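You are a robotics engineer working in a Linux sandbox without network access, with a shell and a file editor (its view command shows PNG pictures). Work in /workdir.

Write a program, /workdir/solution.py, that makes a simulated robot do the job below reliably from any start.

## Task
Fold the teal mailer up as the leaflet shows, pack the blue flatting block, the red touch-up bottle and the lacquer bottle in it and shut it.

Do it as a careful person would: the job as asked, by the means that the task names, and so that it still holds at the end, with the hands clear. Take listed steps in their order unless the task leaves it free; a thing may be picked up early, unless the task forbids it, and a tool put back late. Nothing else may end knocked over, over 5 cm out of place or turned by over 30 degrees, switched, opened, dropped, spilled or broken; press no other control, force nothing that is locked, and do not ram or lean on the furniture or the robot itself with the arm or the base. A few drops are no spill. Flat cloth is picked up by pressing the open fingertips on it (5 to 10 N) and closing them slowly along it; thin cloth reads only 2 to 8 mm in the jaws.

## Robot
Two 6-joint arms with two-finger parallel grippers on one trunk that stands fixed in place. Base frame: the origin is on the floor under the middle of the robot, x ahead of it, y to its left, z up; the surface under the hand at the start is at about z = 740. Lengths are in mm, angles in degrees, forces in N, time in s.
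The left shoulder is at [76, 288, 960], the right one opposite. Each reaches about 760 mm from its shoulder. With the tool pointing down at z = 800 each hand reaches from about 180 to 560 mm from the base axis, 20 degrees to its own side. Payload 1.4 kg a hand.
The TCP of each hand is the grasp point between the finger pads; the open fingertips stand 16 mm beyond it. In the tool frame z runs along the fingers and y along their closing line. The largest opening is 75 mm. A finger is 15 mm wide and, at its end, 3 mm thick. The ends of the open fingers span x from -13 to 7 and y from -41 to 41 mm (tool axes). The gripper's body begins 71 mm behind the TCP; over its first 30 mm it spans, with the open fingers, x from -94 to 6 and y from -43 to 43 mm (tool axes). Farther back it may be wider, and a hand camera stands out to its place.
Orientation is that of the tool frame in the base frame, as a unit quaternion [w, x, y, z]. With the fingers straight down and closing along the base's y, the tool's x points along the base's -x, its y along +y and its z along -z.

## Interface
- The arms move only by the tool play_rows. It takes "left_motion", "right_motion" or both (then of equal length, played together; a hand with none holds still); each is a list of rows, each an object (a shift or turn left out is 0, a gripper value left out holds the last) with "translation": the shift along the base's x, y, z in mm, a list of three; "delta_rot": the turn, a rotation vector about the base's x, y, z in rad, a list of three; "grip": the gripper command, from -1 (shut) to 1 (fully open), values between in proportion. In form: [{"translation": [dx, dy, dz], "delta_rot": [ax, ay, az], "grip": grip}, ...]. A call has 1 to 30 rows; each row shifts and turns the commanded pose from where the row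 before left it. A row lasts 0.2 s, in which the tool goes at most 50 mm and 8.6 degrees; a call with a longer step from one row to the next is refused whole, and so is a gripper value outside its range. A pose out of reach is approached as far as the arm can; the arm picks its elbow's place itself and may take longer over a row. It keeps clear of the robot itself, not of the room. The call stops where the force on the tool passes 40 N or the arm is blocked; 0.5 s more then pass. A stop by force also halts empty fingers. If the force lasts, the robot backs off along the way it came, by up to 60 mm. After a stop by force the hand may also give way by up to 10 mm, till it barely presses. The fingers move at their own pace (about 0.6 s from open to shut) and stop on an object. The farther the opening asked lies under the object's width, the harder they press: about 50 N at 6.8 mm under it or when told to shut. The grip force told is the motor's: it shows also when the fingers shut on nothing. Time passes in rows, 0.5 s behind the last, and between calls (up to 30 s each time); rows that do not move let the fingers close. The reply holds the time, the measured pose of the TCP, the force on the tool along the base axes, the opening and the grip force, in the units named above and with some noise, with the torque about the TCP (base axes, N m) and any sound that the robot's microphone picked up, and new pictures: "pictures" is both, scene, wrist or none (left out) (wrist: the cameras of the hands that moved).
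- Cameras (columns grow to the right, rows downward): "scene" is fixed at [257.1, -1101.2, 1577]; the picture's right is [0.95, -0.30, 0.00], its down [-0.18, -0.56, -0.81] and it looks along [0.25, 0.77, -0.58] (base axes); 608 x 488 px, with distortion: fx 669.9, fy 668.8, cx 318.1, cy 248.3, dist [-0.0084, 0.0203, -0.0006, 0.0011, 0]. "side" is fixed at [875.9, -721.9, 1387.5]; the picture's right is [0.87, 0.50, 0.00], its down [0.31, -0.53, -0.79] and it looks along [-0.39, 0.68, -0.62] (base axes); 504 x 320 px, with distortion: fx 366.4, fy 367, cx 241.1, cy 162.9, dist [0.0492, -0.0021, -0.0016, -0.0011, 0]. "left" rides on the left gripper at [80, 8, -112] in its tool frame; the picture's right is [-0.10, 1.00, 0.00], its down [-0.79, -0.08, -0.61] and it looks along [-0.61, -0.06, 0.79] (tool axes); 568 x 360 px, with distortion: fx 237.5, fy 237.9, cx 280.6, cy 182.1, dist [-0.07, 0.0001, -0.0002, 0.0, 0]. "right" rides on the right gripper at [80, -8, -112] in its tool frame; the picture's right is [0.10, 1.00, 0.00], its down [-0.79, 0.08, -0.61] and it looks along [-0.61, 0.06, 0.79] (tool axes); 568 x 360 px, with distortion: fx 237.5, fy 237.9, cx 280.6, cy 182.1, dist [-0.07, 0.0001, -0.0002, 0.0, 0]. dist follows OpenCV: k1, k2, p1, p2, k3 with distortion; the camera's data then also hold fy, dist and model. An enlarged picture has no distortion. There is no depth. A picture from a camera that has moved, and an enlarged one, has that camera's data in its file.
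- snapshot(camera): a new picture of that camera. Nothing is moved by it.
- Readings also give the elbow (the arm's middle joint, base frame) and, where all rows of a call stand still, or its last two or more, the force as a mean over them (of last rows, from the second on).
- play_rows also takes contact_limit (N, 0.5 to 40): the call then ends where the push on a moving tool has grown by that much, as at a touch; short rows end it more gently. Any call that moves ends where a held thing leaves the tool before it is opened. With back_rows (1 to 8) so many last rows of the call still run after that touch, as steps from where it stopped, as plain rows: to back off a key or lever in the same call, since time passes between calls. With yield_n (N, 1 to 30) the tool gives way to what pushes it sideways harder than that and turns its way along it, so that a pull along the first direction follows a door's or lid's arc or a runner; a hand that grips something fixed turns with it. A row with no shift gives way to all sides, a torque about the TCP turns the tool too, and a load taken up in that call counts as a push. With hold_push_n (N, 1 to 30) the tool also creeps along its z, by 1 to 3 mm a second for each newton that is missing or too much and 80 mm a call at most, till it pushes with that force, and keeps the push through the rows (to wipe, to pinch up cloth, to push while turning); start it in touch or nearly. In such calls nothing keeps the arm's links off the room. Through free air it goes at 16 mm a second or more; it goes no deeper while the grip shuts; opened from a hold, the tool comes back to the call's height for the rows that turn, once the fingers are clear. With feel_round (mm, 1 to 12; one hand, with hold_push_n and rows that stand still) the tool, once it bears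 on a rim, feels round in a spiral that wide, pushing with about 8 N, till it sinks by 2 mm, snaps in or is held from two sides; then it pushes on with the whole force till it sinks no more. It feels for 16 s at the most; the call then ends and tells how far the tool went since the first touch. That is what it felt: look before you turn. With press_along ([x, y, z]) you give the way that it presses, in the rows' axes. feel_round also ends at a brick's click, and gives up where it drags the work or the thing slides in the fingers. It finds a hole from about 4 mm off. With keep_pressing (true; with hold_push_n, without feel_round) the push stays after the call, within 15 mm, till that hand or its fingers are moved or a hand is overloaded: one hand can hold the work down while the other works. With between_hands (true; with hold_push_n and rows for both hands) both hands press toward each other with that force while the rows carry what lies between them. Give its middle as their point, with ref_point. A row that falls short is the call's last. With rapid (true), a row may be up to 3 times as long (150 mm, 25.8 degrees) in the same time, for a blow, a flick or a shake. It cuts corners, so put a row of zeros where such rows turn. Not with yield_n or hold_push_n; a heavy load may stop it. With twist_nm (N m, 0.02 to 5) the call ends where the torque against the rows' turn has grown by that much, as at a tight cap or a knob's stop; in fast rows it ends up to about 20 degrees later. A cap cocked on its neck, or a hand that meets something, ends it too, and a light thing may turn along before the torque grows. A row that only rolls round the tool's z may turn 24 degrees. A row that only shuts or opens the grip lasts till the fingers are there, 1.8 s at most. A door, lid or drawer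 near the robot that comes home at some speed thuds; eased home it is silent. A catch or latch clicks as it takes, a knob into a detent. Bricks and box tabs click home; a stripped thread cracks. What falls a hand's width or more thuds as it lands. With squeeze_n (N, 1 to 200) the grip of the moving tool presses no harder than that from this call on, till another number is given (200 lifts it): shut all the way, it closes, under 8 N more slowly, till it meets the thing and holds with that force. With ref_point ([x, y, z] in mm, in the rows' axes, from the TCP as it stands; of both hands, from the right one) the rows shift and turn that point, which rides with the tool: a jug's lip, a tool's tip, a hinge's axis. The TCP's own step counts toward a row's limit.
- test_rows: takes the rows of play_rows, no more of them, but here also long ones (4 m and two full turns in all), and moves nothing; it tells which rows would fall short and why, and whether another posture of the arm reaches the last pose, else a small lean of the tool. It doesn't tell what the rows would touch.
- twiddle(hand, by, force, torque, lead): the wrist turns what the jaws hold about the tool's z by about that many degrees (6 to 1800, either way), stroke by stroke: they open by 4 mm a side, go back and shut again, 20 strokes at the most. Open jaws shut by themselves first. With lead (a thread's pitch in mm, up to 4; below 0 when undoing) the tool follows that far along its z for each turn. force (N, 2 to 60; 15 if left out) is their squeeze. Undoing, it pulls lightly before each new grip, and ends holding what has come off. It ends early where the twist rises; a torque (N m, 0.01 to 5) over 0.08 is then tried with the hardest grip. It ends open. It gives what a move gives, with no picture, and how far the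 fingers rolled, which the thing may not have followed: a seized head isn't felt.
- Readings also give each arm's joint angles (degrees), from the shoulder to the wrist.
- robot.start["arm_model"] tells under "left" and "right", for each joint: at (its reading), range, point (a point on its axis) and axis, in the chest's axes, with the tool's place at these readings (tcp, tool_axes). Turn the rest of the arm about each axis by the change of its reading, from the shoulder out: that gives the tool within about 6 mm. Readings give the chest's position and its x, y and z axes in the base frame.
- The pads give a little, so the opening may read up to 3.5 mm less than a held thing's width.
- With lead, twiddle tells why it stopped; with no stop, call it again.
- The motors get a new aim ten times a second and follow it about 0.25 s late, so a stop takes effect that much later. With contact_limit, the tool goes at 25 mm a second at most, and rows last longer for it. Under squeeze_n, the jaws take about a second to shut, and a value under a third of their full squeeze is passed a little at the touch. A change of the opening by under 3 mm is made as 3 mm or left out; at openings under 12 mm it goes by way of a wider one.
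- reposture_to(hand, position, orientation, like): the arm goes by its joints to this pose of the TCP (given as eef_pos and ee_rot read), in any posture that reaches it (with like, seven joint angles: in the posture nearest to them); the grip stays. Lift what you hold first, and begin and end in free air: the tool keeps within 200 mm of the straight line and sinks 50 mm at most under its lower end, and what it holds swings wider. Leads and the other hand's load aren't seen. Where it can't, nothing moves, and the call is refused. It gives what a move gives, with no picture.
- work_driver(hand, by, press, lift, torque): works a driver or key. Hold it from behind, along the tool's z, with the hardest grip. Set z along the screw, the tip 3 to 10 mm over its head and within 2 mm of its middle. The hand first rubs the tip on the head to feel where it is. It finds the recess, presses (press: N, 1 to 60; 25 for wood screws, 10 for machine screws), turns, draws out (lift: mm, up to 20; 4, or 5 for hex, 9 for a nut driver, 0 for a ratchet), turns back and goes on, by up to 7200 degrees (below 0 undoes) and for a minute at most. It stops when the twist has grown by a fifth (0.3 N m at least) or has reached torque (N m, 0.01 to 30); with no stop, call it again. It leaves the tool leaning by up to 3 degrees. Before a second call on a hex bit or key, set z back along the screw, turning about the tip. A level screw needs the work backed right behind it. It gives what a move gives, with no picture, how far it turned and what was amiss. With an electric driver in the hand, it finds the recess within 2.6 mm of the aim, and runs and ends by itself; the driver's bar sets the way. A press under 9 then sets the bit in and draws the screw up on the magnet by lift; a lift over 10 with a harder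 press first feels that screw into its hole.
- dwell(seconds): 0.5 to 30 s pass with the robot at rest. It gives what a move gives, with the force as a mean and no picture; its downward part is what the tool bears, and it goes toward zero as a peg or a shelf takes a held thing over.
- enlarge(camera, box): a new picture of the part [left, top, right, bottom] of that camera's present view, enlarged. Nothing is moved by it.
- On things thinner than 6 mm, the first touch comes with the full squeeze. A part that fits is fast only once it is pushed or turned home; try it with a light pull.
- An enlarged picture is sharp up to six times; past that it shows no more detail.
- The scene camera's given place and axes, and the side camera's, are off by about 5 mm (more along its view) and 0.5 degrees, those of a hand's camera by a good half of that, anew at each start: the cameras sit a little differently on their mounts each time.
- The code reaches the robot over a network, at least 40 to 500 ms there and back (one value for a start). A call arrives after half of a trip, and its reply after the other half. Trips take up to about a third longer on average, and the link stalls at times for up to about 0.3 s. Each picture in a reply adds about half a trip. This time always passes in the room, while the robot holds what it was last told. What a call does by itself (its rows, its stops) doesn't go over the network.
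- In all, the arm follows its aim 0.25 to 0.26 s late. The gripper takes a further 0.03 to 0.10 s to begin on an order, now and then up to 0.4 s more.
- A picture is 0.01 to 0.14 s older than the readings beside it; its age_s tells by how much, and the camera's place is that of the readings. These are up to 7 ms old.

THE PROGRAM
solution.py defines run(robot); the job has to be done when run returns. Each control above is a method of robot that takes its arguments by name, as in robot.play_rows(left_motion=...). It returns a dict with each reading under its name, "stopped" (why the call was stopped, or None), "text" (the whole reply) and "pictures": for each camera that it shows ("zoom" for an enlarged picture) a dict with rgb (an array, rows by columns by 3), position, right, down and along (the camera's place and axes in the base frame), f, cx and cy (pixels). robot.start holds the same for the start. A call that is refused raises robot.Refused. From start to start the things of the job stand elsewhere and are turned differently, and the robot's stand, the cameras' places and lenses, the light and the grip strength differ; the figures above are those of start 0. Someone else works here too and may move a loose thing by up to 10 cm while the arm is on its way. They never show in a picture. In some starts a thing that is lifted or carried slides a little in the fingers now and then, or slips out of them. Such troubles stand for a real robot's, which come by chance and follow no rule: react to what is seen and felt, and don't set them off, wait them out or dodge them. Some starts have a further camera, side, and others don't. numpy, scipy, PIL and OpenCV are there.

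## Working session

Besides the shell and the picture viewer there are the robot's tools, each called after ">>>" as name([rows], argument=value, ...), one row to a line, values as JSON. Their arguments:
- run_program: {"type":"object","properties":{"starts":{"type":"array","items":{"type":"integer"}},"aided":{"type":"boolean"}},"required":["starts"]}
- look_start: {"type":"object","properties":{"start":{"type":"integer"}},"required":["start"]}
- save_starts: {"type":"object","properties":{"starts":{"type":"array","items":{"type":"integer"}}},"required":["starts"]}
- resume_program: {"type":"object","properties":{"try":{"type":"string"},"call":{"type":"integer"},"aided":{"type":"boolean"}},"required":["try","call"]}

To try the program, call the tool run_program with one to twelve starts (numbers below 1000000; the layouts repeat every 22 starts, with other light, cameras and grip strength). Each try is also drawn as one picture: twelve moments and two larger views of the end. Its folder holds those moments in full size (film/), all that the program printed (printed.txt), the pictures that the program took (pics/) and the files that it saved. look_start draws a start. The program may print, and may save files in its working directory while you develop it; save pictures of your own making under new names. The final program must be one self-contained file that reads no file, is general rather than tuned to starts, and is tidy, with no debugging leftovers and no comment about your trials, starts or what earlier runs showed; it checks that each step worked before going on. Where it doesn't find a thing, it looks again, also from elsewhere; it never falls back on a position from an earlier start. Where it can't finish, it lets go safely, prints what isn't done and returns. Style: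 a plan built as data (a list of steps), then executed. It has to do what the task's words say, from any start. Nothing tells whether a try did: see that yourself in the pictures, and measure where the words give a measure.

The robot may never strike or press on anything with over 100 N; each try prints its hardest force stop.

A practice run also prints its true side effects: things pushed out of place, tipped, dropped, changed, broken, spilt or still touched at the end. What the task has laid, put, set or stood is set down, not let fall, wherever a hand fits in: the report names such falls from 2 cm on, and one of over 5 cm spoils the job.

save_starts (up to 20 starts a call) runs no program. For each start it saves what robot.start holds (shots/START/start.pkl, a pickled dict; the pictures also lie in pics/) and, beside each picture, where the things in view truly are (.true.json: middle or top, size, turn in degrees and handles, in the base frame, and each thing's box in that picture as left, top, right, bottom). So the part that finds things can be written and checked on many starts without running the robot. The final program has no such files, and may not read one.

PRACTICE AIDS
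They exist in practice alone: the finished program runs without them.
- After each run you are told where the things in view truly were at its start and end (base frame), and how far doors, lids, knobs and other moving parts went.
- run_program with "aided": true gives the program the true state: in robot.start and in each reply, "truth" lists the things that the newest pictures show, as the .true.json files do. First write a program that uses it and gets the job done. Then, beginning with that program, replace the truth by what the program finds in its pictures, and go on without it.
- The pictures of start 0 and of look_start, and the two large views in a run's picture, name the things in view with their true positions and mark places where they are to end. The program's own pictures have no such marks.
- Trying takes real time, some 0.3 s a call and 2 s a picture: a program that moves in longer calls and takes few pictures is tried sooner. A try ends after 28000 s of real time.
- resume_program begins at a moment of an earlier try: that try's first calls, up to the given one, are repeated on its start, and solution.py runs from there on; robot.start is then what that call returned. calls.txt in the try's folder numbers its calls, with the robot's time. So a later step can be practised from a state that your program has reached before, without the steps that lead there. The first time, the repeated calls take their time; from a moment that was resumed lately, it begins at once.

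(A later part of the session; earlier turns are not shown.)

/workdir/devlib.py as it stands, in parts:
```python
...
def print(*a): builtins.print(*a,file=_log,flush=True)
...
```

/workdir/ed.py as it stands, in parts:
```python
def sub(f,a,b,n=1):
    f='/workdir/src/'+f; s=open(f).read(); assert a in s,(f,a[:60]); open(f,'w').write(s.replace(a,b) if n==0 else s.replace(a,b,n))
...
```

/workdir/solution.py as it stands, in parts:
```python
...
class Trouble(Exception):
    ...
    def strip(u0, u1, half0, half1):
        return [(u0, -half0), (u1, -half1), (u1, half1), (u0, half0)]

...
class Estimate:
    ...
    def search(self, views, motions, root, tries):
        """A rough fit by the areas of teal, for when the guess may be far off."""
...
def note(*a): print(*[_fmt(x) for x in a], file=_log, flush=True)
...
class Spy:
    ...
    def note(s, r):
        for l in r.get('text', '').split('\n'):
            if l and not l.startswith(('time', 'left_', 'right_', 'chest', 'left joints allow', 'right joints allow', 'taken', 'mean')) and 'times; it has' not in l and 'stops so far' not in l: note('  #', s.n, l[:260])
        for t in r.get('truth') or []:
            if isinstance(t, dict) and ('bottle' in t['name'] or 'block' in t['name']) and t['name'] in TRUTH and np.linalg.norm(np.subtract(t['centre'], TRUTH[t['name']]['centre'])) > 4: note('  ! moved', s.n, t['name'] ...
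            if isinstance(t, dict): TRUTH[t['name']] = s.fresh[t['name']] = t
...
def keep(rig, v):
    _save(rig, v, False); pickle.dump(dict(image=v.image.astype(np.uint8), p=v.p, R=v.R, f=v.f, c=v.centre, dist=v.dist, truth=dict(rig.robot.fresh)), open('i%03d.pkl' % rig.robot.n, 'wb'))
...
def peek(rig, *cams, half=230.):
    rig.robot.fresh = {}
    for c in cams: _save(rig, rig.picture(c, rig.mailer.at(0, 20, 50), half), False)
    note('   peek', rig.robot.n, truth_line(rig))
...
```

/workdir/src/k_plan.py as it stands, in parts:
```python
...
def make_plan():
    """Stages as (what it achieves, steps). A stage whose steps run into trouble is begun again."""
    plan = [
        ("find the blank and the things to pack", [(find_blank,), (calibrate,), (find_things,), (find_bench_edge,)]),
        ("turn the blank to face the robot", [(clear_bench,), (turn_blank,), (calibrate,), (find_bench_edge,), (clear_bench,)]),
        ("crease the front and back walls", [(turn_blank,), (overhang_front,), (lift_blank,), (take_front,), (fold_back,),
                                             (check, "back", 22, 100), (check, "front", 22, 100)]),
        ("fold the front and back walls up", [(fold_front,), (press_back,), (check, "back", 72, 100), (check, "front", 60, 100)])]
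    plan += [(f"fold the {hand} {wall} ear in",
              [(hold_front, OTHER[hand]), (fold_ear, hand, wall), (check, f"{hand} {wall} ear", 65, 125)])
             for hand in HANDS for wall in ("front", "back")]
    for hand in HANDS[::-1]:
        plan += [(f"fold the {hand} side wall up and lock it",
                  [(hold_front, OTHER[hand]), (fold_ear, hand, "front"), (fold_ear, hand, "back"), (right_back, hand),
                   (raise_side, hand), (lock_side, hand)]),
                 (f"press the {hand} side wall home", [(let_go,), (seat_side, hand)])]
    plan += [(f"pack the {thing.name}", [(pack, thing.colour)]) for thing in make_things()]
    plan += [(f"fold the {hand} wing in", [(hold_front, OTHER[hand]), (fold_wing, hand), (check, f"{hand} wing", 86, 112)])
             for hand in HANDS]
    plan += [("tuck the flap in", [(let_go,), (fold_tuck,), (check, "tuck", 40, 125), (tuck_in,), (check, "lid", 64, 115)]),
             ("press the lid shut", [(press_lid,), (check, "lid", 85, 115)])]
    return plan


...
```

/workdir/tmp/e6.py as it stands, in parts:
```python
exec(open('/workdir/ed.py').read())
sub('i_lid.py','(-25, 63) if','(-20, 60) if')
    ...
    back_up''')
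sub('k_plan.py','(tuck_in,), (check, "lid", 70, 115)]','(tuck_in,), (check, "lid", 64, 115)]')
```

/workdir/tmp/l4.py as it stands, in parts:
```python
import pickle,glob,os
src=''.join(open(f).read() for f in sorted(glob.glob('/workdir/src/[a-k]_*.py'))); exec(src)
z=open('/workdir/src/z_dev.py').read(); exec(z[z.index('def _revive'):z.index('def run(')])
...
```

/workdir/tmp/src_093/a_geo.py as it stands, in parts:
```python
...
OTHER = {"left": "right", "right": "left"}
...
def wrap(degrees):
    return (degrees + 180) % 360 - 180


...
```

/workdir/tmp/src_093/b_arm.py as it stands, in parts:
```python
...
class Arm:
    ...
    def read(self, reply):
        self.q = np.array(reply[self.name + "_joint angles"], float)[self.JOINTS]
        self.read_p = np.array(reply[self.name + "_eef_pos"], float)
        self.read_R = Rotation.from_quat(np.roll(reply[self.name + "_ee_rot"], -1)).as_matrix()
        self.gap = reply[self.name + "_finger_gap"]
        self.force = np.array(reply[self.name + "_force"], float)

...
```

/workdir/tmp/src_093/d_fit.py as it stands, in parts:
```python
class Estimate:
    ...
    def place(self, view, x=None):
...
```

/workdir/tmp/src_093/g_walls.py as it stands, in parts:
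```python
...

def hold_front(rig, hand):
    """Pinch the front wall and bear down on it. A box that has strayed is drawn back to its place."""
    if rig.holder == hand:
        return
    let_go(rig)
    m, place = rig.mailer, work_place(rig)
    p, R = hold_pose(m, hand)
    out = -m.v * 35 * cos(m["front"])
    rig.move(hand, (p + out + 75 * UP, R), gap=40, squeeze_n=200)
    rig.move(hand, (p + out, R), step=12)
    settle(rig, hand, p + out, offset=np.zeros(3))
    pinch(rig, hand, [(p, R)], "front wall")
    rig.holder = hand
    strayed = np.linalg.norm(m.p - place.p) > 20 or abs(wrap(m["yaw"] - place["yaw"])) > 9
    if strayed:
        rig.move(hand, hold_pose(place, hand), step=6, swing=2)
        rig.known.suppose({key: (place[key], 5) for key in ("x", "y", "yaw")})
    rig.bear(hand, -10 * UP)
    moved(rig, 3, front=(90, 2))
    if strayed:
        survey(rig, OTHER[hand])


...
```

```bash
cd /workdir && cat > tmp/e7.py <<'EOF'
exec(open('/workdir/ed.py').read())
sub('g_walls.py','def hold_front(rig, hand):','def hold_front(rig, hand, within=20):')
sub('g_walls.py','strayed = np.linalg.norm(m.p - place.p) > 20 or abs(wrap(m["yaw"] - place["yaw"])) > 9','strayed = np.linalg.norm(m.p - place.p) > within or abs(wrap(m["yaw"] - place["yaw"])) > 0.45 * within')
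sub('k_plan.py','[(hold_front, OTHER[hand]), (fold_wing, hand)','[(hold_front, OTHER[hand], 8), (fold_wing, hand)')
EOF
python tmp/e7.py; cat src/c_see.py
```

```text
# ---------------------------------------------------------------- pictures

def ramp(values, zero, one):
    return np.clip((values - zero) / (one - zero), 0, 1)


def bench_grid(xs, ys, height=0.0):
    return np.dstack([*np.meshgrid(xs, ys), np.full((len(ys), len(xs)), TABLE + height)])


BENCH_HUE = vec(1.12, 1, 0.82)


class View:
    """A picture with its camera. p and R are the camera's place and axes as best known."""

    def __init__(self, name, picture, arm=None):
        self.name, self.arm = name, arm
        self.image = cv2.GaussianBlur(np.asarray(picture["rgb"], np.float32), (0, 0), 0.7)
        self.given_p = self.p = np.array(picture["position"], float)
        axes = np.column_stack([picture["right"], picture["down"], picture["along"]])
        self.given_R = self.R = Rotation.from_matrix(axes).as_matrix()
        self.f = vec(picture["f"], picture.get("fy", picture["f"]))
        self.centre = vec(picture["cx"], picture["cy"])
        self.dist = np.zeros(5) if picture.get("dist") is None else np.array(picture["dist"], float)
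        self.size = vec(*self.image.shape[1::-1])
        if arm:
            self.q, self.tool_R, self.gap = arm.q, arm.read_R, arm.gap
        bench = self.bench_colour()
        cast = np.clip(bench / bench[1] / BENCH_HUE, 0.9, 1.1).astype(np.float32)
        r, g, b = np.moveaxis(self.image / cast, 2, 0)
        self.green = np.ascontiguousarray(g)
        self.teal = (np.minimum(g, b) - r - np.maximum(0, b - 1.15 * g)) / (r + g + b + 60)
        self.colours = self.sort_colours(bench)
        self.label = (self.teal > 0.06).astype(np.float32) - self.colours["bench"]
        self.coarse = None

    def bench_colour(self):
        """The bench's own colour tells the picture's brightness and cast."""
        pixels = self.project(bench_grid(np.arange(330, 700, 8), np.arange(-400, 400, 8)))
        seen = self.sample(self.image, pixels)[self.shows(pixels)]
        seen = seen[seen[:, 0] >= 0.95 * seen[:, 1:].max(1)]
        warmth = seen[:, 0] - seen[:, 2]
        return np.median(seen[warmth >= np.percentile(warmth, 40)], 0) if len(seen) > 20 else 135 * BENCH_HUE

    def sort_colours(self, bench):
        """For each colour a layer from 0 to 1."""
        r, g, b = np.moveaxis(np.log((self.image + 8) / (bench + 8)).astype(np.float32), 2, 0)
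        plain = ramp(self.teal, 0.07, 0.04)
        black = self.specks(ramp(r, -0.05, -0.4) * ramp(b - r, 0.05, 0.22) * ramp(b - g, 0.55, 0.4) * plain)
        glint = ramp(b - r, 0.15, 0.3) * plain * cv2.dilate(black, np.ones((15, 15)))
        return {"bench": ramp(r - b, -0.22, -0.12) * ramp(r - g, 0.35, 0.2) * ramp(g, -1.1, -0.8) * plain,
                "blue": ramp(b - g, 0.25, 0.5) * ramp(b - r, 0.55, 0.85) * plain,
                "red": ramp(r - g, 0.2, 0.6),
                "cream": ramp(g - r, 0.0, 0.07) * ramp(g, -0.25, 0.15) * ramp(b - g, 0.3, 0.18) * plain,
                "black": np.maximum(black, 0.8 * glint)}

    def allow_for_shade(self, outline):
        """Within this outline colours are dull, and nothing is bench."""
        within = cv2.fillPoly(np.zeros_like(self.green), [self.project(outline).round().astype(np.int32)], 1)
        r, g, b = np.moveaxis(np.log(self.image + 8), 2, 0)
        dull = {"red": ramp(r - g, 0.1, 0.3),
                "cream": ramp(self.teal, 0.09, 0.04) * ramp(r - g, 0.2, 0.1) * ramp(g - b, 0.03, 0.1)}
        self.colours.update({colour: np.maximum(self.colours[colour], within * layer) for colour, layer in dull.items()})

    def specks(self, layer, largest=60):
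        """A layer without its lines and without the patches that are larger than so many mm on the bench."""
        solid = cv2.morphologyEx((layer > 0.3).astype(np.uint8), cv2.MORPH_OPEN, np.ones((3, 3)))
        _, patches, boxes, middles = cv2.connectedComponentsWithStats(solid)
        depth = (TABLE + 25 - self.p[2]) / np.minimum(self.rays(middles)[:, 2], -0.05)
        small = boxes[:, 2:4].max(1) * depth / self.f[0] < largest
        return layer * cv2.dilate((small[patches] & (patches > 0)).astype(np.uint8), np.ones((3, 3)))

    def project(self, points):
        d = (np.asarray(points, float) - self.p) @ self.R
        x, y = np.moveaxis(d[..., :2] / np.maximum(d[..., 2:], 1e-3), -1, 0)
        k, r2 = self.dist, np.minimum(x * x + y * y, 3.3)
        radial = 1 + k[0] * r2 + k[1] * r2 ** 2 + k[4] * r2 ** 3
        bent = np.stack([x * radial + 2 * k[2] * x * y + k[3] * (r2 + 2 * x * x),
                         y * radial + k[2] * (r2 + 2 * y * y) + 2 * k[3] * x * y], -1)
        return np.where(((d[..., 2] > 15) & (r2 < 3.2))[..., None], self.centre + self.f * bent, -1e4)

    def rays(self, pixels):
        K = np.array([[self.f[0], 0, self.centre[0]], [0, self.f[1], self.centre[1]], [0, 0, 1]])
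        flat = cv2.undistortPoints(np.asarray(pixels, float).reshape(-1, 1, 2), K, self.dist)[:, 0]
        return np.c_[flat, np.ones(len(flat))] @ self.R.T

    def shows(self, pixels, border=4):
        return np.all((pixels > border) & (pixels < self.size - 1 - border), -1)

    @staticmethod
    def sample(layer, pixels):
        return cv2.remap(layer, np.asarray(pixels, np.float32), None, cv2.INTER_LINEAR)

    def at(self, layer, points):
        """A layer's values where these points are seen; zero outside the picture."""
        return self.sample(layer, self.project(points))

    def overlap(self, frames, shrink=4):
        """How much of a mailer with these panel frames would fall on teal, less what would fall on the bench."""
        size = (self.size / shrink).astype(int)
        if self.coarse is None:
            grid = np.stack(np.meshgrid(np.arange(size[0]), np.arange(size[1])), -1) * shrink
            straight = np.dstack([(grid - self.centre) / self.f, np.ones(size[::-1])])
            self.coarse = self.sample(cv2.blur(self.label, (shrink, shrink)),
                                      self.project(self.p + 100 * straight @ self.R.T))
        mask = np.zeros(size[::-1], np.uint8)
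        for name, (R, p) in frames.items():
            d = (PANELS[name][3] @ R[:, :2].T + p + R[:, 2] * CARD / 2 - self.p) @ self.R
            if d[:, 2].max() > 20:
                pixels = (self.centre + self.f * d[:, :2] / np.maximum(d[:, 2:], 10)) / shrink
                cv2.fillPoly(mask, [np.round(pixels * 8).astype(np.int32)], 1, cv2.LINE_8, 3)
        return float((self.coarse * mask).sum())


def crossings(frames, eye, points):
    """For each ray from the eye and each panel: how far along it meets the panel (1: at its point)."""
    found = np.full((len(points), len(NAMES)), np.inf)
    for index, name in enumerate(NAMES):
        R, p = frames[name]
        origin, rays = (eye - p) @ R, (points - eye) @ R
        for face in (0, CARD):
            t = (face - origin[2]) / (rays[:, 2] + 1e-9)
            met = (t > 0) & inside(PANELS[name][3], origin[:2] + t[:, None] * rays[:, :2])
            found[met, index] = np.minimum(found[met, index], t[met])
    return found


def expected_edges(frames, view):
    """The points where the picture should show the end of a teal face, against the room or against a cut edge."""
    R = np.array([frames[name][0] for name in NAMES])[RIM_PANEL]
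    normal, out = R[:, :, 2], np.einsum("nij,nj->ni", R[:, :, :2], RIM_OUT)
    P = np.einsum("nij,nj->ni", R[:, :, :2], RIM_POINT) + np.array([frames[name][1] for name in NAMES])[RIM_PANEL]
    facing = ((view.p - P) * normal).sum(1) / np.linalg.norm(view.p - P, axis=1)
    P = P + normal * (facing[:, None] > 0) * CARD
    k = np.flatnonzero(view.shows(view.project(P)) & (np.abs(facing) > 0.15))
    P, out, along, panel = P[k], out[k], np.cross(normal[k], out[k]), RIM_PANEL[k]
    distance = np.linalg.norm(P - view.p, axis=1)
    ray = (P - view.p) / distance[:, None]
    across = np.cross(ray, along)
    across *= (np.sign((across * out).sum(1)) / np.linalg.norm(across, axis=1))[:, None]
    before = crossings(frames, view.p, P - out)
    before[np.arange(len(k)), panel] = np.inf
    cut = np.where(RIM_CREASE[k], 0, CARD * np.maximum(0, -(out * ray).sum(1)))
    beyond = crossings(frames, view.p, P + across * (cut + 1.2)[:, None]).min(1, initial=np.inf)
    free = np.isinf(beyond)
    use = (before.min(1, initial=np.inf) > 1 - 2 / distance) & (free | (cut * view.f[0] / distance > 1.2) & (beyond > 1))
    pixels = view.project(P)
    n = (view.project(P + along) - pixels)[:, ::-1] * [1, -1]
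    n *= (np.sign(((view.project(P + across) - pixels) * n).sum(1)) / (np.linalg.norm(n, axis=1) + 1e-9))[:, None]
    return {"P": P[use], "pixel": pixels[use], "normal": n[use], "panel": panel[use], "free": free[use]}


def find_edges(view, edges, reach):
    """How far from each expected point, along its normal, the picture has such an edge, and whether it has one."""
    if not len(edges["P"]):
        return np.zeros(0), np.zeros(0, bool)
    reach = np.broadcast_to(reach, len(edges["P"]))[:, None]
    s = np.arange(-np.ceil(reach.max()) - 2, np.ceil(reach.max()) + 2.1, 0.5)
    n = edges["normal"][:, None]
    line = edges["pixel"][:, None] + n * s[:, None]
    beside = [line + n[..., ::-1] * [shift, -shift] for shift in (-2, 0, 2)]
    teal = np.array([view.sample(view.teal, points) for points in beside])
    green = np.array([view.sample(view.green, points) for points in beside])
    fades = (teal[..., :-6] - teal[..., 6:]).min(0)
    darkens = 0.25 * ((green[..., :-6] - green[..., 6:]) / (green[..., :-6] + 20)).min(0)
    valid = (teal[1, :, :-6] > 0.07) & view.shows(line[:, 3:-3], 3)
    score, s = np.where(edges["free"][:, None], fades, np.maximum(fades, darkens)) * valid, s[3:-3]
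    peak = (score >= np.roll(score, 1, 1)) & (score > np.roll(score, -1, 1)) & (score > 0.05) & (np.abs(s) <= reach)
    peak &= np.roll(valid, 1, 1) & np.roll(valid, -1, 1)
    j = np.argmax(peak * (np.minimum(score, 0.15) + 0.05) / (1 + (s / (0.6 * reach)) ** 2), 1).clip(1, len(s) - 2)
    a, b, c = (score[np.arange(len(j)), j + k] for k in (-1, 0, 1))
    return s[j] + 0.25 * np.clip((a - c) / np.minimum(a - 2 * b + c, -1e-6), -1, 1), peak[np.arange(len(j)), j]


def find_fingertip(view, near):
    """The pixel of the dark fingertip that points up the picture near a pixel, or None."""
    x, y = np.round(near).astype(int)
    patch = cv2.resize(view.image[y - 14:y + 16, x - 14:x + 15].max(2), None, fx=4, fy=4, interpolation=cv2.INTER_CUBIC)
    dark, light = np.percentile(patch[-24:], 12), np.median(patch[:12])
    if light < 1.6 * dark or patch[:12].min() < 0.7 * light:
        return None
    parts = cv2.connectedComponents((patch < (dark + light) / 2).astype(np.uint8))[1]
    rows, columns = np.nonzero(parts == np.bincount(parts[-4], minlength=2)[1:].argmax() + 1)
    if not len(rows) or rows.min() < 12:
        return None
    return vec(x - 14 + (columns[rows < rows.min() + 6].mean() - 1.5) / 4, y - 14 + (rows.min() - 2) / 4)




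def match_blank(views, cell=5):
    """The flat blank that covers the most teal and the least bench, and the share of it that was seen as teal."""
    xs, ys = np.arange(-60, 1000, cell), np.arange(-700, 700, cell)
    label = np.clip(sum(view.at(view.label, bench_grid(xs, ys)) for view in views), -1, 1)
    half, best = 280 // cell, (-np.inf,)
    for yaw in range(0, 360, 4):
        mask = np.zeros((2 * half + 1,) * 2, np.float32)
        for *_, outline in PANELS.values():
            cv2.fillPoly(mask, [np.round(outline @ turn(UP, yaw)[:2, :2].T / cell + half).astype(np.int32)], 1)
        _, share, _, (i, j) = cv2.minMaxLoc(cv2.matchTemplate(label, mask / mask.sum(), cv2.TM_CCORR))
        best = max(best, (share, xs[i + half], ys[j + half], yaw))
    return Mailer.lying(*best[1:]), best[0]


class Thing:
    """A thing to pack: points of its surface by colour, the ways it can lie, and where it was last seen."""

    def __init__(self, name, hand, colour, size):
        self.name, self.hand, self.colour, self.size = name, hand, colour, vec(*size)
        self.round = size[0] == size[1]
        self.p, self.R, self.missed_at = None, np.eye(3), []
        if self.round:
            self.parts = {colour: self.rings((15, 2, 0.5), (12.5, 5, 1.5)),
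                          "black": self.rings((8, 11, 0), (8, 19, 1), (7, 20, 9), (3, 20, 9))}
            self.stances = [(np.eye(3), [0]), (turn(vec(0, 1, 0), 90), range(0, 360, 15))]
        else:
            signs = np.array([(x, y, z) for x in np.linspace(-1, 1, 5) for y in (-1, 0, 1) for z in (-1, 1)])
            self.parts = {colour: (signs * (self.size / 2 - 1), None)}
            self.stances = [(np.eye(3), range(0, 180, 10)), (turn(vec(1, 0, 0), 90), range(0, 180, 10))]

    @staticmethod
    def rings(*rings):
        """Points and normals on rings of (radius, height, how much they face up)."""
        ways = [heading(angle) for angle in range(0, 360, 30)]
        return (np.array([radius * way + z * UP for radius, z, _ in rings for way in ways]),
                np.array([unit(way + up * UP) for _, _, up in rings for way in ways]))

    def height(self, R=None):
        R = self.R if R is None else R
        return self.size[np.abs(R[2]).argmax()]

    def width(self, way):
        """Across a level direction."""
        return self.size[0 if self.round else np.abs(heading(way + 90) @ self.R).argmax()]

    def distance(self, points):
        x, y, z = np.abs((points - self.p) @ self.R).T
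        reach = np.c_[np.hypot(x, y), 0 * y, z] if self.round else np.c_[x, y, z]
        return np.linalg.norm((reach - self.size / 2).clip(0), axis=1)

    def foot(self):
        return vec(*self.p[:2], TABLE)

    def likeness(self, view, places, R):
        """How well the picture shows it at each of these places, from 0 to 1."""
        total = np.ones(len(places))
        for colour, (points, normals) in self.parts.items():
            facing = np.ones(len(points)) if normals is None else np.clip(normals @ R.T @ unit(view.p - places[0]), 0, 0.4)
            total *= view.at(view.colours[colour], places[:, None] + points @ R.T) @ facing / (facing.sum() + 1e-3)
        round_about = places[:, None] + [self.size.max() * heading(angle) for angle in range(0, 360, 30)]
        ground = view.at(view.colours["bench"], round_about) + (view.at(view.teal, round_about) > 0.06)
        if not self.round:
            ray = unit(places[0] - view.p)
            ways = np.array([turn(ray, angle) @ unit(np.cross(ray, view.R[:, 0])) for angle in range(0, 360, 20)])
            outline = ways * (np.abs(ways @ R) @ self.size / 2 + 2 + 1.5 * np.linalg.norm(places[0] - view.p) / view.f[0])[:, None]
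            total *= 1 - view.at(view.colours[self.colour], places[:, None] + outline).mean(1)
        if self.colour == "cream":
            total *= ramp(view.at(view.colours["red"], places[:, None] + self.parts["cream"][0] @ R.T).mean(1), 0.15, 0.03)
        return total ** (1 / len(self.parts)) * ramp(ground.mean(1), 0.3, 0.7)

    def match(self, view, near=None, within=130, cell=4):
        """Its likeness, middle and axes where the picture shows it best."""
        xs, ys = np.arange(200, 800, cell), np.arange(-600, 600, cell)
        grid = bench_grid(xs, ys, 22)
        hint = np.prod([cv2.blur(view.at(view.colours[colour], grid), (9, 9)) for colour in self.parts], 0)
        hint *= cv2.blur(np.abs(view.at(view.label, grid)), (25, 25)) ** 2
        hint *= np.linalg.norm(grid - view.p, axis=2) < 2.3 * view.f[0]
        if near is not None:
            hint *= np.linalg.norm((grid - near)[..., :2], axis=2) < within
        best = (0.0, None, None)
        for _ in range(5):
            seed = grid.reshape(-1, 3)[hint.argmax()]
            hint *= np.linalg.norm(grid - seed, axis=2) > 30
            for k, (stance, yaws) in enumerate(self.stances):
                middle = vec(*seed[:2], TABLE + self.height(stance) / 2)
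                for span, steps in ((21, 15), (4, 9)):
                    offsets = np.linspace(-span, span, steps)
                    places = middle + (bench_grid(offsets, offsets) - TABLE * UP).reshape(-1, 3)
                    scores = np.array([self.likeness(view, places, turn(UP, yaw) @ stance) for yaw in yaws])
                    weights = np.exp(60 * (scores - scores.max()))
                    middle, yaw = weights.sum(0) @ places / weights.sum(), yaws[weights.sum(1).argmax()]
                    yaws = yaw + np.linspace(-8, 8, 9) if len(yaws) > 1 else yaws
                misses = sum(np.linalg.norm(middle - place) < 45 for place in self.missed_at if near is None)
                best = max(best, (scores.max() * (0.75 if k else 1) * 0.8 ** misses, middle, turn(UP, yaw) @ stance), key=lambda found: found[0])
        return best


def make_things():
    return [Thing("blue flatting block", "right", "blue", (60, 38, 20)),
            Thing("red touch-up bottle", "left", "red", (32, 32, 40)),
            Thing("lacquer bottle", "left", "cream", (32, 32, 40))]
```

```bash
cd /workdir && cat src/j_things.py
```

```text
# ---------------------------------------------------------------- the things to pack
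LOOKOUTS = [(470, 300), (520, 110), (400, 450), (640, 300), (330, 170), (480, -60)]
WAITING_PLACES = {"left": [(x, y) for x in range(330, 571, 40) for y in (440, 490, 540)],
                  "right": [(590, -335), (600, -350), (585, -320)]}
# places in the box as u, v and the hand's pitch
SLOTS = {"blue": (31, 2, 29), "red": (-36, 22, 39), "cream": (-26, -14, 21)}
SPARE_SLOTS = [(-36, 22, 39), (-44, -12, 21), (36, 22, 39), (40, -12, 21), (0, 22, 39), (0, -12, 21)]
STAND = (vec(0, 0, 0), np.eye(3), vec(165, 1000, 855))
PITCHES = (8, 24, 36, 48, 56)
SEEN, CLEARLY_SEEN = 0.42, 0.6


def look_out(rig, hand, x, y):
    """A picture of the bench round a point on the hand's own side, from high up."""
    arm, point = rig.arms[hand], vec(x, y * OUTWARD[hand], TABLE)
    poses = [watching(arm, point, distance, tilt, 0) for tilt in (0, 12) for distance in (400, 450, 350)]
    rig.move(hand, next((pose for pose in poses if arm.inverse(*pose)[1] > 8), rest_pose(hand)), gap=75)
    return rig.picture(hand)


def spot(thing, view, near=None, better_than=SEEN):
    """Note where a picture shows a thing, if it does so well enough. Gives the likeness."""
    likeness, p, R = thing.match(view, near)
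    note("  spot", thing.colour, view.name, likeness, p, R is not None and bearing(R[:, 0]), R is not None and R[2, 2] > 0.9, truth_of(thing.name))
    if likeness > better_than:
        thing.p, thing.R = p, R
    return likeness


def find_things(rig, *things):
    """Look for them from one place after another, till each has been seen clearly."""
    best = dict.fromkeys(things or rig.things, SEEN)
    for hand in {thing.hand: None for thing in best}:
        for x, y in LOOKOUTS:
            unclear = [thing for thing in best if thing.hand == hand and best[thing] < CLEARLY_SEEN]
            if unclear:
                view = look_out(rig, hand, x, y)
                best.update({thing: max(best[thing], spot(thing, view, better_than=best[thing])) for thing in unclear})
        rest(rig, hand)
    for thing, likeness in best.items():
        if likeness == SEEN:
            raise Trouble(f"the {thing.name} is nowhere to be seen")


def in_box(rig, point, margin=0):
    u, v, _ = rig.mailer.local(point)
    return bool(rig.locked) and abs(u) < 77 + margin and abs(v) < 46 + margin


def look_into_box(rig, hand, u):
    m = rig.mailer
    rig.move(hand, watching(rig.arms[hand], m.at(u, -35, 25), 300, -20, 0, 25))
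    view = rig.picture(hand)
    view.allow_for_shade([m.at(*corner, 65) for corner in ((-82, -54), (82, -54), (82, 55), (-82, 55))])
    return view


def look_again(rig, thing):
    """Find a thing near its last known place, below the hand. False if it had to be searched for."""
    if in_box(rig, thing.p, 50):
        side = np.clip(rig.mailer.local(thing.p)[0], -30, 30)
        views = (look_into_box(rig, thing.hand, u) for u in (side, 0, -side))
    else:
        views = [rig.picture(thing.hand)]
    if any(keep(rig, view) or spot(thing, view, thing.p) > SEEN for view in views):
        thing.missed_at = []
        return True
    thing.missed_at.append(thing.p)
    find_things(rig, thing)
    return False


def holding(thing, foot, way, pitch):
    """The pose that holds a thing which stands at a point, the fingers pointing down and that way."""
    R = tool(leaning(heading(way), pitch), heading(way + 90), -heading(way))
    return tip_at(foot + 3 * heading(way) + (13 if thing.height() > 25 else 9) * UP, R)


def room(rig, thing, poses, gap, carried=False):
    """How far the hand, and the thing if it is carried, keep from the other things, the mailer and the robot's stand."""
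    balls = [(80, 0, -112, 24), (-44, 0, -150, 42)] + [(0, 0, 8, thing.size.max() / 2)] * carried
    balls += [(x, side * (gap / 2 + 1 + 20 * s), 16 - 87 * s, 3) for s in np.linspace(0, 1, 12) for side in (-1, 1)
              for x in np.linspace(3, -6 - 51 * s - 34 * s * s, 4)]
    balls = np.array(balls)
    middles = np.array([p + balls[:, :3] @ R.T for p, R in poses])
    solids = [STAND] + [(other.p, other.R, other.size / 2) for other in rig.things if other is not thing]
    for name, (R, p) in rig.mailer.frames().items():
        low, high = PANELS[name][3].min(0), PANELS[name][3].max(0)
        if abs(R[2, 2]) < 0.8:
            solids.append((p + R @ vec(*(low + high), CARD) / 2, R, vec(*(high - low), CARD) / 2))
    beyond = np.array([np.abs((middles - p) @ R) - half for p, R, half in solids])
    return (np.linalg.norm(beyond.clip(0), axis=3) + beyond.max(3).clip(None, 0) - balls[:, 3]).min()


def best_hold(rig, thing, pitches, widest=65):
    """(merit, way, pitch, opening); a merit below zero means out of reach or no room."""
    arm = rig.arms[thing.hand]
    out = bearing(thing.p - arm.base)
    if thing.round and thing.R[2, 2] > 0.9:
        ways = [*(out + np.arange(-60, 61, 20)), *(rig.mailer["yaw"] + vec(0, 90, 180))]
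    else:
        ways = [bearing(sign * axis) for axis in thing.R.T[2 * thing.round:] if abs(axis[2]) < 0.5 for sign in (-1, 1)]
    choices = [(-99, out, pitches[0], 75)]
    for way in ways:
        width = thing.width(way)
        for pitch in pitches if width < widest else ():
            poses = [raised(holding(thing, thing.foot(), way, pitch), height) for height in (0, 25, 50, 70)]
            reach = min(arm.inverse(*poses[0])[1], arm.inverse(*poses[-1])[1]) - 5
            for gap, bonus in ((min(75, width + 26), 4), (width + 12, 0)):
                if in_box(rig, thing.p + gap / 2 * heading(way + 90)) != in_box(rig, thing.p + gap / 2 * heading(way - 90)):
                    continue
                merit = min(reach, room(rig, thing, poses, gap), 10 + bonus - 5 * (width > 50))
                choices.append((merit - (merit > 5) * (abs(wrap(way - out)) + abs(pitch - 24)) / 40, way, pitch, gap))
    return max(choices)


def take(rig, thing, pitches, widest=65):
    """Hover over a thing till it is seen to stay where it is, then grip it. Gives the way and pitch of the hand."""
    hand, arm = thing.hand, rig.arms[thing.hand]
    for _ in range(8):
        merit, way, pitch, gap = best_hold(rig, thing, pitches, widest)
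        if merit < -4:
            raise Trouble(f"the {hand} hand cannot get at the {thing.name}")
        before = thing.p
        rig.move(hand, raised(holding(thing, thing.foot(), way, pitch), 75), gap=gap, squeeze_n=200)
        rig.recover(hand)
        if not look_again(rig, thing):
            continue
        merit, new_way, pitch, gap = best_hold(rig, thing, [pitch], widest)
        if np.linalg.norm(thing.p - before) > 12 or merit < -4:
            continue
        pose, width = holding(thing, thing.foot(), new_way, pitch), thing.width(new_way)
        rig.move(hand, raised(pose, 72), gap=gap)
        settle(rig, hand, pose[0], (1, 1, 0), np.zeros(3), within=3)
        if rig.move(hand, raised(pose, 8), step=12):
            settle(rig, hand, pose[0], offset=np.zeros(3))
            rig.grip(hand, 0, squeeze_n=25)
            note("  gap", arm.gap, arm.tip(), new_way, pitch, merit)
            if width - 6 < arm.gap < width + 4:
                return new_way, pitch
        release(rig, thing, gap)
    raise Trouble(f"the {hand} hand kept missing the {thing.name}")


def release(rig, thing, gap, by=80 * UP):
    rig.grip(thing.hand, gap, squeeze_n=200)
    rig.shift(thing.hand, by, step=14)


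def carry(rig, thing, route, goal):
    """Take a held thing along a route and set it down. False if it slipped out or had to be put back."""
    hand, arm = thing.hand, rig.arms[thing.hand]
    start, width = arm.pose(), arm.gap

    def held():
        return arm.gap > width - 7 and "left the tool" not in (rig.stopped or "")

    arrived = rig.move(hand, *route, step=25) and held()
    if arrived:
        settle(rig, hand, route[-1][0], (1, 1, 0), np.zeros(3))
    if arrived and held() and rig.move(hand, raised(goal, 8), step=10):
        settle(rig, hand, raised(goal, 4)[0], offset=np.zeros(3), tries=1)
        if held() and np.linalg.norm(arm.pose()[0] - goal[0]) < 15:
            settle(rig, hand, raised(goal, 4)[0], offset=np.zeros(3), tries=1)
            rig.shift(hand, -6 * UP, step=3)
            thing.p, thing.R = goal[0] + goal[1] @ start[1].T @ (thing.p - start[0]), goal[1] @ start[1].T @ thing.R
            return True
    note("  SLIP", arm.gap, arm.tip(), rig.stopped)
    if held():
        rig.move(hand, raised(arm.pose(), start[0][2] + 95 - arm.pose()[0][2]), step=15)
        rig.recover(hand)
        rig.move(hand, *[raised(pose, start[0][2] + 95 - pose[0][2]) for pose in route[::-1] * arrived + [start]], step=25)
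        rig.move(hand, start, step=12)
    else:
        thing.p = vec(*arm.tip()[:2], thing.p[2])
    release(rig, thing, min(75, width + 12), max(0, TABLE + 120 - arm.tip()[2]) * UP)
    rig.recover(hand)
    look_again(rig, thing)
    return False


def beside_box(rig, hand):
    return rig.mailer.at(-185 * OUTWARD[hand], -25)


def over_the_bench(rig, thing, goal):
    """A route to above a pose: just clear of the bench, or higher, or round the lid if something stands in between."""
    start = rig.arms[thing.hand].aim
    beside = (start[0] + beside_box(rig, thing.hand) - thing.foot(), start[1])
    choices = []
    for height, way in [(12, []), (57, []), (90, [])] + [(88, [beside])] * bool(rig.locked):
        route = [raised(pose, height) for pose in (start, *way, (vec(*goal[0][:2], start[0][2]), goal[1]))]
        clear = room(rig, thing, rig.line(thing.hand, route, 15)[height // 15:], thing.size[1], True)
        choices.append((min(clear, 6) - height / 100, route))
    return max(choices, key=lambda choice: choice[0])[1]


def park(rig, thing):
    """Stand a thing aside, turned so that it is easy to pick up again."""
    hand, arm = thing.hand, rig.arms[thing.hand]
    places = np.array([vec(x, y, TABLE) for x, y in WAITING_PLACES[hand] if x > rig.edge + 70])
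    others = np.array([other.p for other in rig.things if other is not thing])
    clear = np.minimum(off_the_blank(*rig.mailer.local(places).T[:2]) - 55, np.linalg.norm(places[:, None] - others, axis=2).min(1) - 105)
    foot = places[(np.linalg.norm(places - thing.p, axis=1) + np.abs(places[:, 1]) - 20 * clear.clip(None, 0)).argmin()]
    if clear.max() < -25:
        return
    rest(rig, OTHER[hand])
    way, pitch = take(rig, thing, PITCHES)
    width, out = thing.width(way), bearing(foot - arm.base)
    ways = [out - 65, out + 65, out - 45, out + 45] * int(width > 50) + [out]
    goals = [holding(thing, foot, way, pitch) for way in ways]
    goal = next((goal for goal in goals if arm.inverse(*raised(goal, 70))[1] > 8), goals[-1])
    if carry(rig, thing, over_the_bench(rig, thing, goal), goal):
        release(rig, thing, min(75, width + 22))
        note("  parked", thing.p)
        look_again(rig, thing)


def ready_to_pack(rig, thing, pitch):
    return best_hold(rig, thing, [pitch], 50)[0] > 2


def clear_bench(rig):
    """Move the things to where neither the blank nor the hands will pass."""
    for thing in sorted(rig.things, key=lambda thing: -thing.p[1]):
        for _ in range(3):
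            x, y = thing.p[0], thing.p[1] * OUTWARD[thing.hand]
            aside = y > 420 if thing.round else y > 385 or (x > 570 and y > 305)
            if not (aside and ready_to_pack(rig, thing, SLOTS[thing.colour][2])):
                park(rig, thing)
    rest(rig)


def free_slot(rig, thing):
    """Its own place in the box, or a spare one if a thing that slipped leaves no room there for it and the fingers."""
    def clearance(slot):
        points = np.array([rig.mailer.at(slot[0] + u, slot[1], 20) for u in (0, -22, 22)])
        return np.min([other.distance(points) - (16, 4, 4) for other in rig.things if other is not thing])

    own = SLOTS[thing.colour]
    return max([own] + SPARE_SLOTS, key=clearance) if thing.round and clearance(own) < 0 else own


def lies_well(rig, thing):
    """Whether it is in the box, clear of where the lid's wings and tuck flap go."""
    u, v, _ = rig.mailer.local(thing.p)
    half_u, half_v, _ = np.abs(rig.mailer.R.T @ thing.R) @ thing.size / 2 if thing.height() < 40 else thing.size / 2
    return in_box(rig, thing.p) and abs(u) + half_u < 69 and v - half_v > -35


def survey_packed(rig, hand, by):
    """Look where the box is now. What lies in it has gone with it."""
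    before = rig.mailer
    packed = [thing for thing in rig.things if in_box(rig, thing.p)]
    moved(rig, by)
    survey(rig, hand)
    for thing in packed:
        thing.p, thing.R = rig.mailer.at(*before.local(thing.p)), rig.mailer.R @ before.R.T @ thing.R


def put_in(rig, thing, u, v, pitch):
    """Pick a thing up and stand it at a place in the box. False if it did not get there."""
    width = thing.width(take(rig, thing, [pitch], 50)[0])
    m, beside = rig.mailer, beside_box(rig, thing.hand)

    def at(foot):
        return holding(thing, foot, bearing(m.v), pitch)

    route = over_the_bench(rig, thing, at(beside)) + [at(beside + 86 * UP), at(m.at(u, v - 22, 86)), at(m.at(u, v, 72))]
    if not carry(rig, thing, route, at(m.at(u, v, CARD))):
        return False
    release(rig, thing, width + 7, 85 * UP - 10 * m.v)
    peek(rig, thing.hand), note(truth_of(thing.name), truth_of("teal mailer"))
    rig.move(thing.hand, at(beside - 15 * m.v + 110 * UP))
    return True


def pack(rig, colour):
    thing = next(thing for thing in rig.things if thing.colour == colour)
    rest(rig, OTHER[thing.hand])
    for _ in range(6):
        u, v, pitch = free_slot(rig, thing)
        if lies_well(rig, thing) or in_box(rig, thing.p) and best_hold(rig, thing, PITCHES)[0] < 0:
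            return
        if in_box(rig, thing.p) or not ready_to_pack(rig, thing, pitch):
            park(rig, thing)
        elif put_in(rig, thing, u, v, pitch):
            survey_packed(rig, thing.hand, 4)
            return
        else:
            rest(rig, thing.hand)
            survey_packed(rig, thing.hand, 8)
            view = look_into_box(rig, thing.hand, 0)
            for other in rig.things:
                if in_box(rig, other.p):
                    spot(other, view, other.p, CLEARLY_SEEN)
            rest(rig, thing.hand)
    raise Trouble(f"the {thing.name} kept slipping")
```

```bash
cd /workdir && cat > fin.py <<'EOF'
"""Build the final solution.py from src: drop the dev statements and lay the file out."""
import ast, glob, re, sys
src = ''.join(open(f).read().rstrip('\n') + '\n\n\n' for f in sorted(glob.glob('/workdir/src/[a-k]_*.py')))
src = src.replace('keep(rig, view) or ', '')
def dev(node):
    if isinstance(node, ast.Tuple): return all(dev(e) for e in node.elts)
    return isinstance(node, ast.Call) and isinstance(node.func, ast.Name) and node.func.id in ('note', 'peek', 'keep')
lines, drop = src.split('\n'), set()
for node in ast.walk(ast.parse(src)):
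    if isinstance(node, ast.Expr) and dev(node.value): drop |= set(range(node.lineno - 1, node.end_lineno))
src = '\n'.join(l for i, l in enumerate(lines) if i not in drop)
src = re.sub(r'\n{4,}', '\n\n\n', src).strip('\n') + '\n'
src = re.sub(r'(?m)^(# -{20,} .*)\n(?=[A-Za-z])', r'\1\n\n', src)
tree = ast.parse(src)
for w in ('note(', 'peek(', 'keep(', 'truth', '.last', 'open('):
    if re.search(r'(?<![\w.])' + re.escape(w), src) or (w[0] == '.' and w in src): print('LEFT:', w)
used = {n.id for n in ast.walk(tree) if isinstance(n, ast.Name) and isinstance(n.ctx, ast.Load)} | {n.attr for n in ast.walk(tree) if isinstance(n, ast.Attribute) and isinstance(n.ctx, ast.Load)}
import builtins
defined = set(dir(builtins))
for n in ast.walk(tree):
    if isinstance(n, (ast.FunctionDef, ast.ClassDef)): defined.add(n.name)
    if isinstance(n, ast.Name) and isinstance(n.ctx, ast.Store): defined.add(n.id)
    if isinstance(n, ast.arg): defined.add(n.arg)
    if isinstance(n, ast.alias): defined.add(n.asname or n.name)
    if isinstance(n, ast.ExceptHandler) and n.name: defined.add(n.name)
print('undefined:', {n.id for n in ast.walk(tree) if isinstance(n, ast.Name)} - defined)
for n in ast.walk(tree):
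    if isinstance(n, (ast.FunctionDef, ast.ClassDef)) and n.name not in used and not n.name.startswith('__') and n.name != 'run': print('unused def', n.name)
    if isinstance(n, ast.Attribute) and isinstance(n.ctx, ast.Store) and n.attr not in used: print('unused attr', n.attr)
    if isinstance(n, ast.FunctionDef):
        loads = {x.id for x in ast.walk(n) if isinstance(x, ast.Name) and isinstance(x.ctx, ast.Load)} | {k for x in ast.walk(n) if isinstance(x, ast.Nonlocal) for k in x.names}
        stores = {x.id for x in ast.walk(n) if isinstance(x, ast.Name) and isinstance(x.ctx, ast.Store)} | {a.arg for a in n.args.args}
        if stores - loads - {'_', 'self'}: print('unused in', n.name, stores - loads - {'_', 'self'})
for n in tree.body:
    if isinstance(n, ast.Assign):
        for x in ast.walk(n):
            if isinstance(x, ast.Name) and isinstance(x.ctx, ast.Store) and x.id.isupper() and x.id not in used: print('unused const', x.id)
for i, l in enumerate(src.split('\n')):
    if len(l) > 124: print(i + 1, len(l), l.strip()[:200])
open(sys.argv[1] if len(sys.argv) > 1 else '/workdir/solution.py', 'w').write(src)
print(len(src.split('\n')), 'lines')
EOF
python fin.py tmp/final.py
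```

```text
undefined: set()
unused in fold_back {'arm'}
unused in fold_ear {'arm'}
unused in seat_side {'arm'}
unused in fold_wing {'arm'}
unused in fold_tuck {'arm'}
544 131 outline = ways * (np.abs(ways @ R) @ self.size / 2 + 2 + 1.5 * np.linalg.norm(places[0] - view.p) / view.f[0])[:, None]
573 145 best = max(best, (scores.max() * (0.75 if k else 1) * 0.8 ** misses, middle, turn(UP, yaw) @ stance), key=lambda found: found[0])
1121 134 HULL = np.array([s * u + 1j * v for s in (-1, 1) for u, v in ((82, -114), (126, -100), (220, -44), (220, 44), (129, 182), (60, 262))])
1221 144 rig.play({h: rig.line(h, [(rig.arms[h].pose()[0] + by, rig.arms[h].aim[1]) for by in (vec(8, 0, 6), vec(-60, 0, 140))]) for h in HANDS})
1261 134 rig.move("left", tip_at(vec(rig.edge + 14, spot[1], level + 14), R), tip_at(vec(*spot[:2], level + 14), R), push=NO_PUSH, step=12)
1276 148 rig.known.suppose({"x": (to["x"], 8), "y": (0, 8), "z": (TABLE + 22, 8), "tilt x": (-15 * to.u[0], 4), "tilt y": (15, 4), "yaw": (to["yaw"], 4),
1331 148 rig.known.suppose({"x": (m["x"], 8), "y": (m["y"], 8), "z": (TABLE, 0), "yaw": (m["yaw"], 3), "front": (48, 8), "back": (55, 8), "lid": (0, 4)})
1401 148 rig.move("right", *[behind(angle, 180, 25) for angle in np.arange(first + 10, 80, 12)], behind(90, 180), behind(105, 165), behind(120), step=12)
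1404 130 rig.move("right", behind(135, 75), behind(120), behind(105, 165), behind(90, 185), behind(78, 190, 35), step=10, push=NO_PUSH)
1675 126 """Stand the left hand's fingertips behind the back wall, so that the box cannot slide away. A strayed one is drawn in."""
1696 126 rig.play({"right": path + path[-1:] * 2}, {"right": np.r_[gaps, gaps[-1], gaps[-1]]}, {"right": -push * UP}, sliding=True)
1989 138 clear = np.minimum(off_the_blank(*rig.mailer.local(places).T[:2]) - 55, np.linalg.norm(places[:, None] - others, axis=2).min(1) - 105)
2091 128 ("turn the blank to face the robot", [(clear_bench,), (turn_blank,), (calibrate,), (find_bench_edge,), (clear_bench,)]),
2094 130 ("fold the front and back walls up", [(fold_front,), (press_back,), (check, "back", 72, 100), (check, "front", 60, 100)])]
2104 126 plan += [(f"fold the {hand} wing in", [(hold_front, OTHER[hand], 8), (fold_wing, hand), (check, f"{hand} wing", 86, 112)])
2148 lines
```

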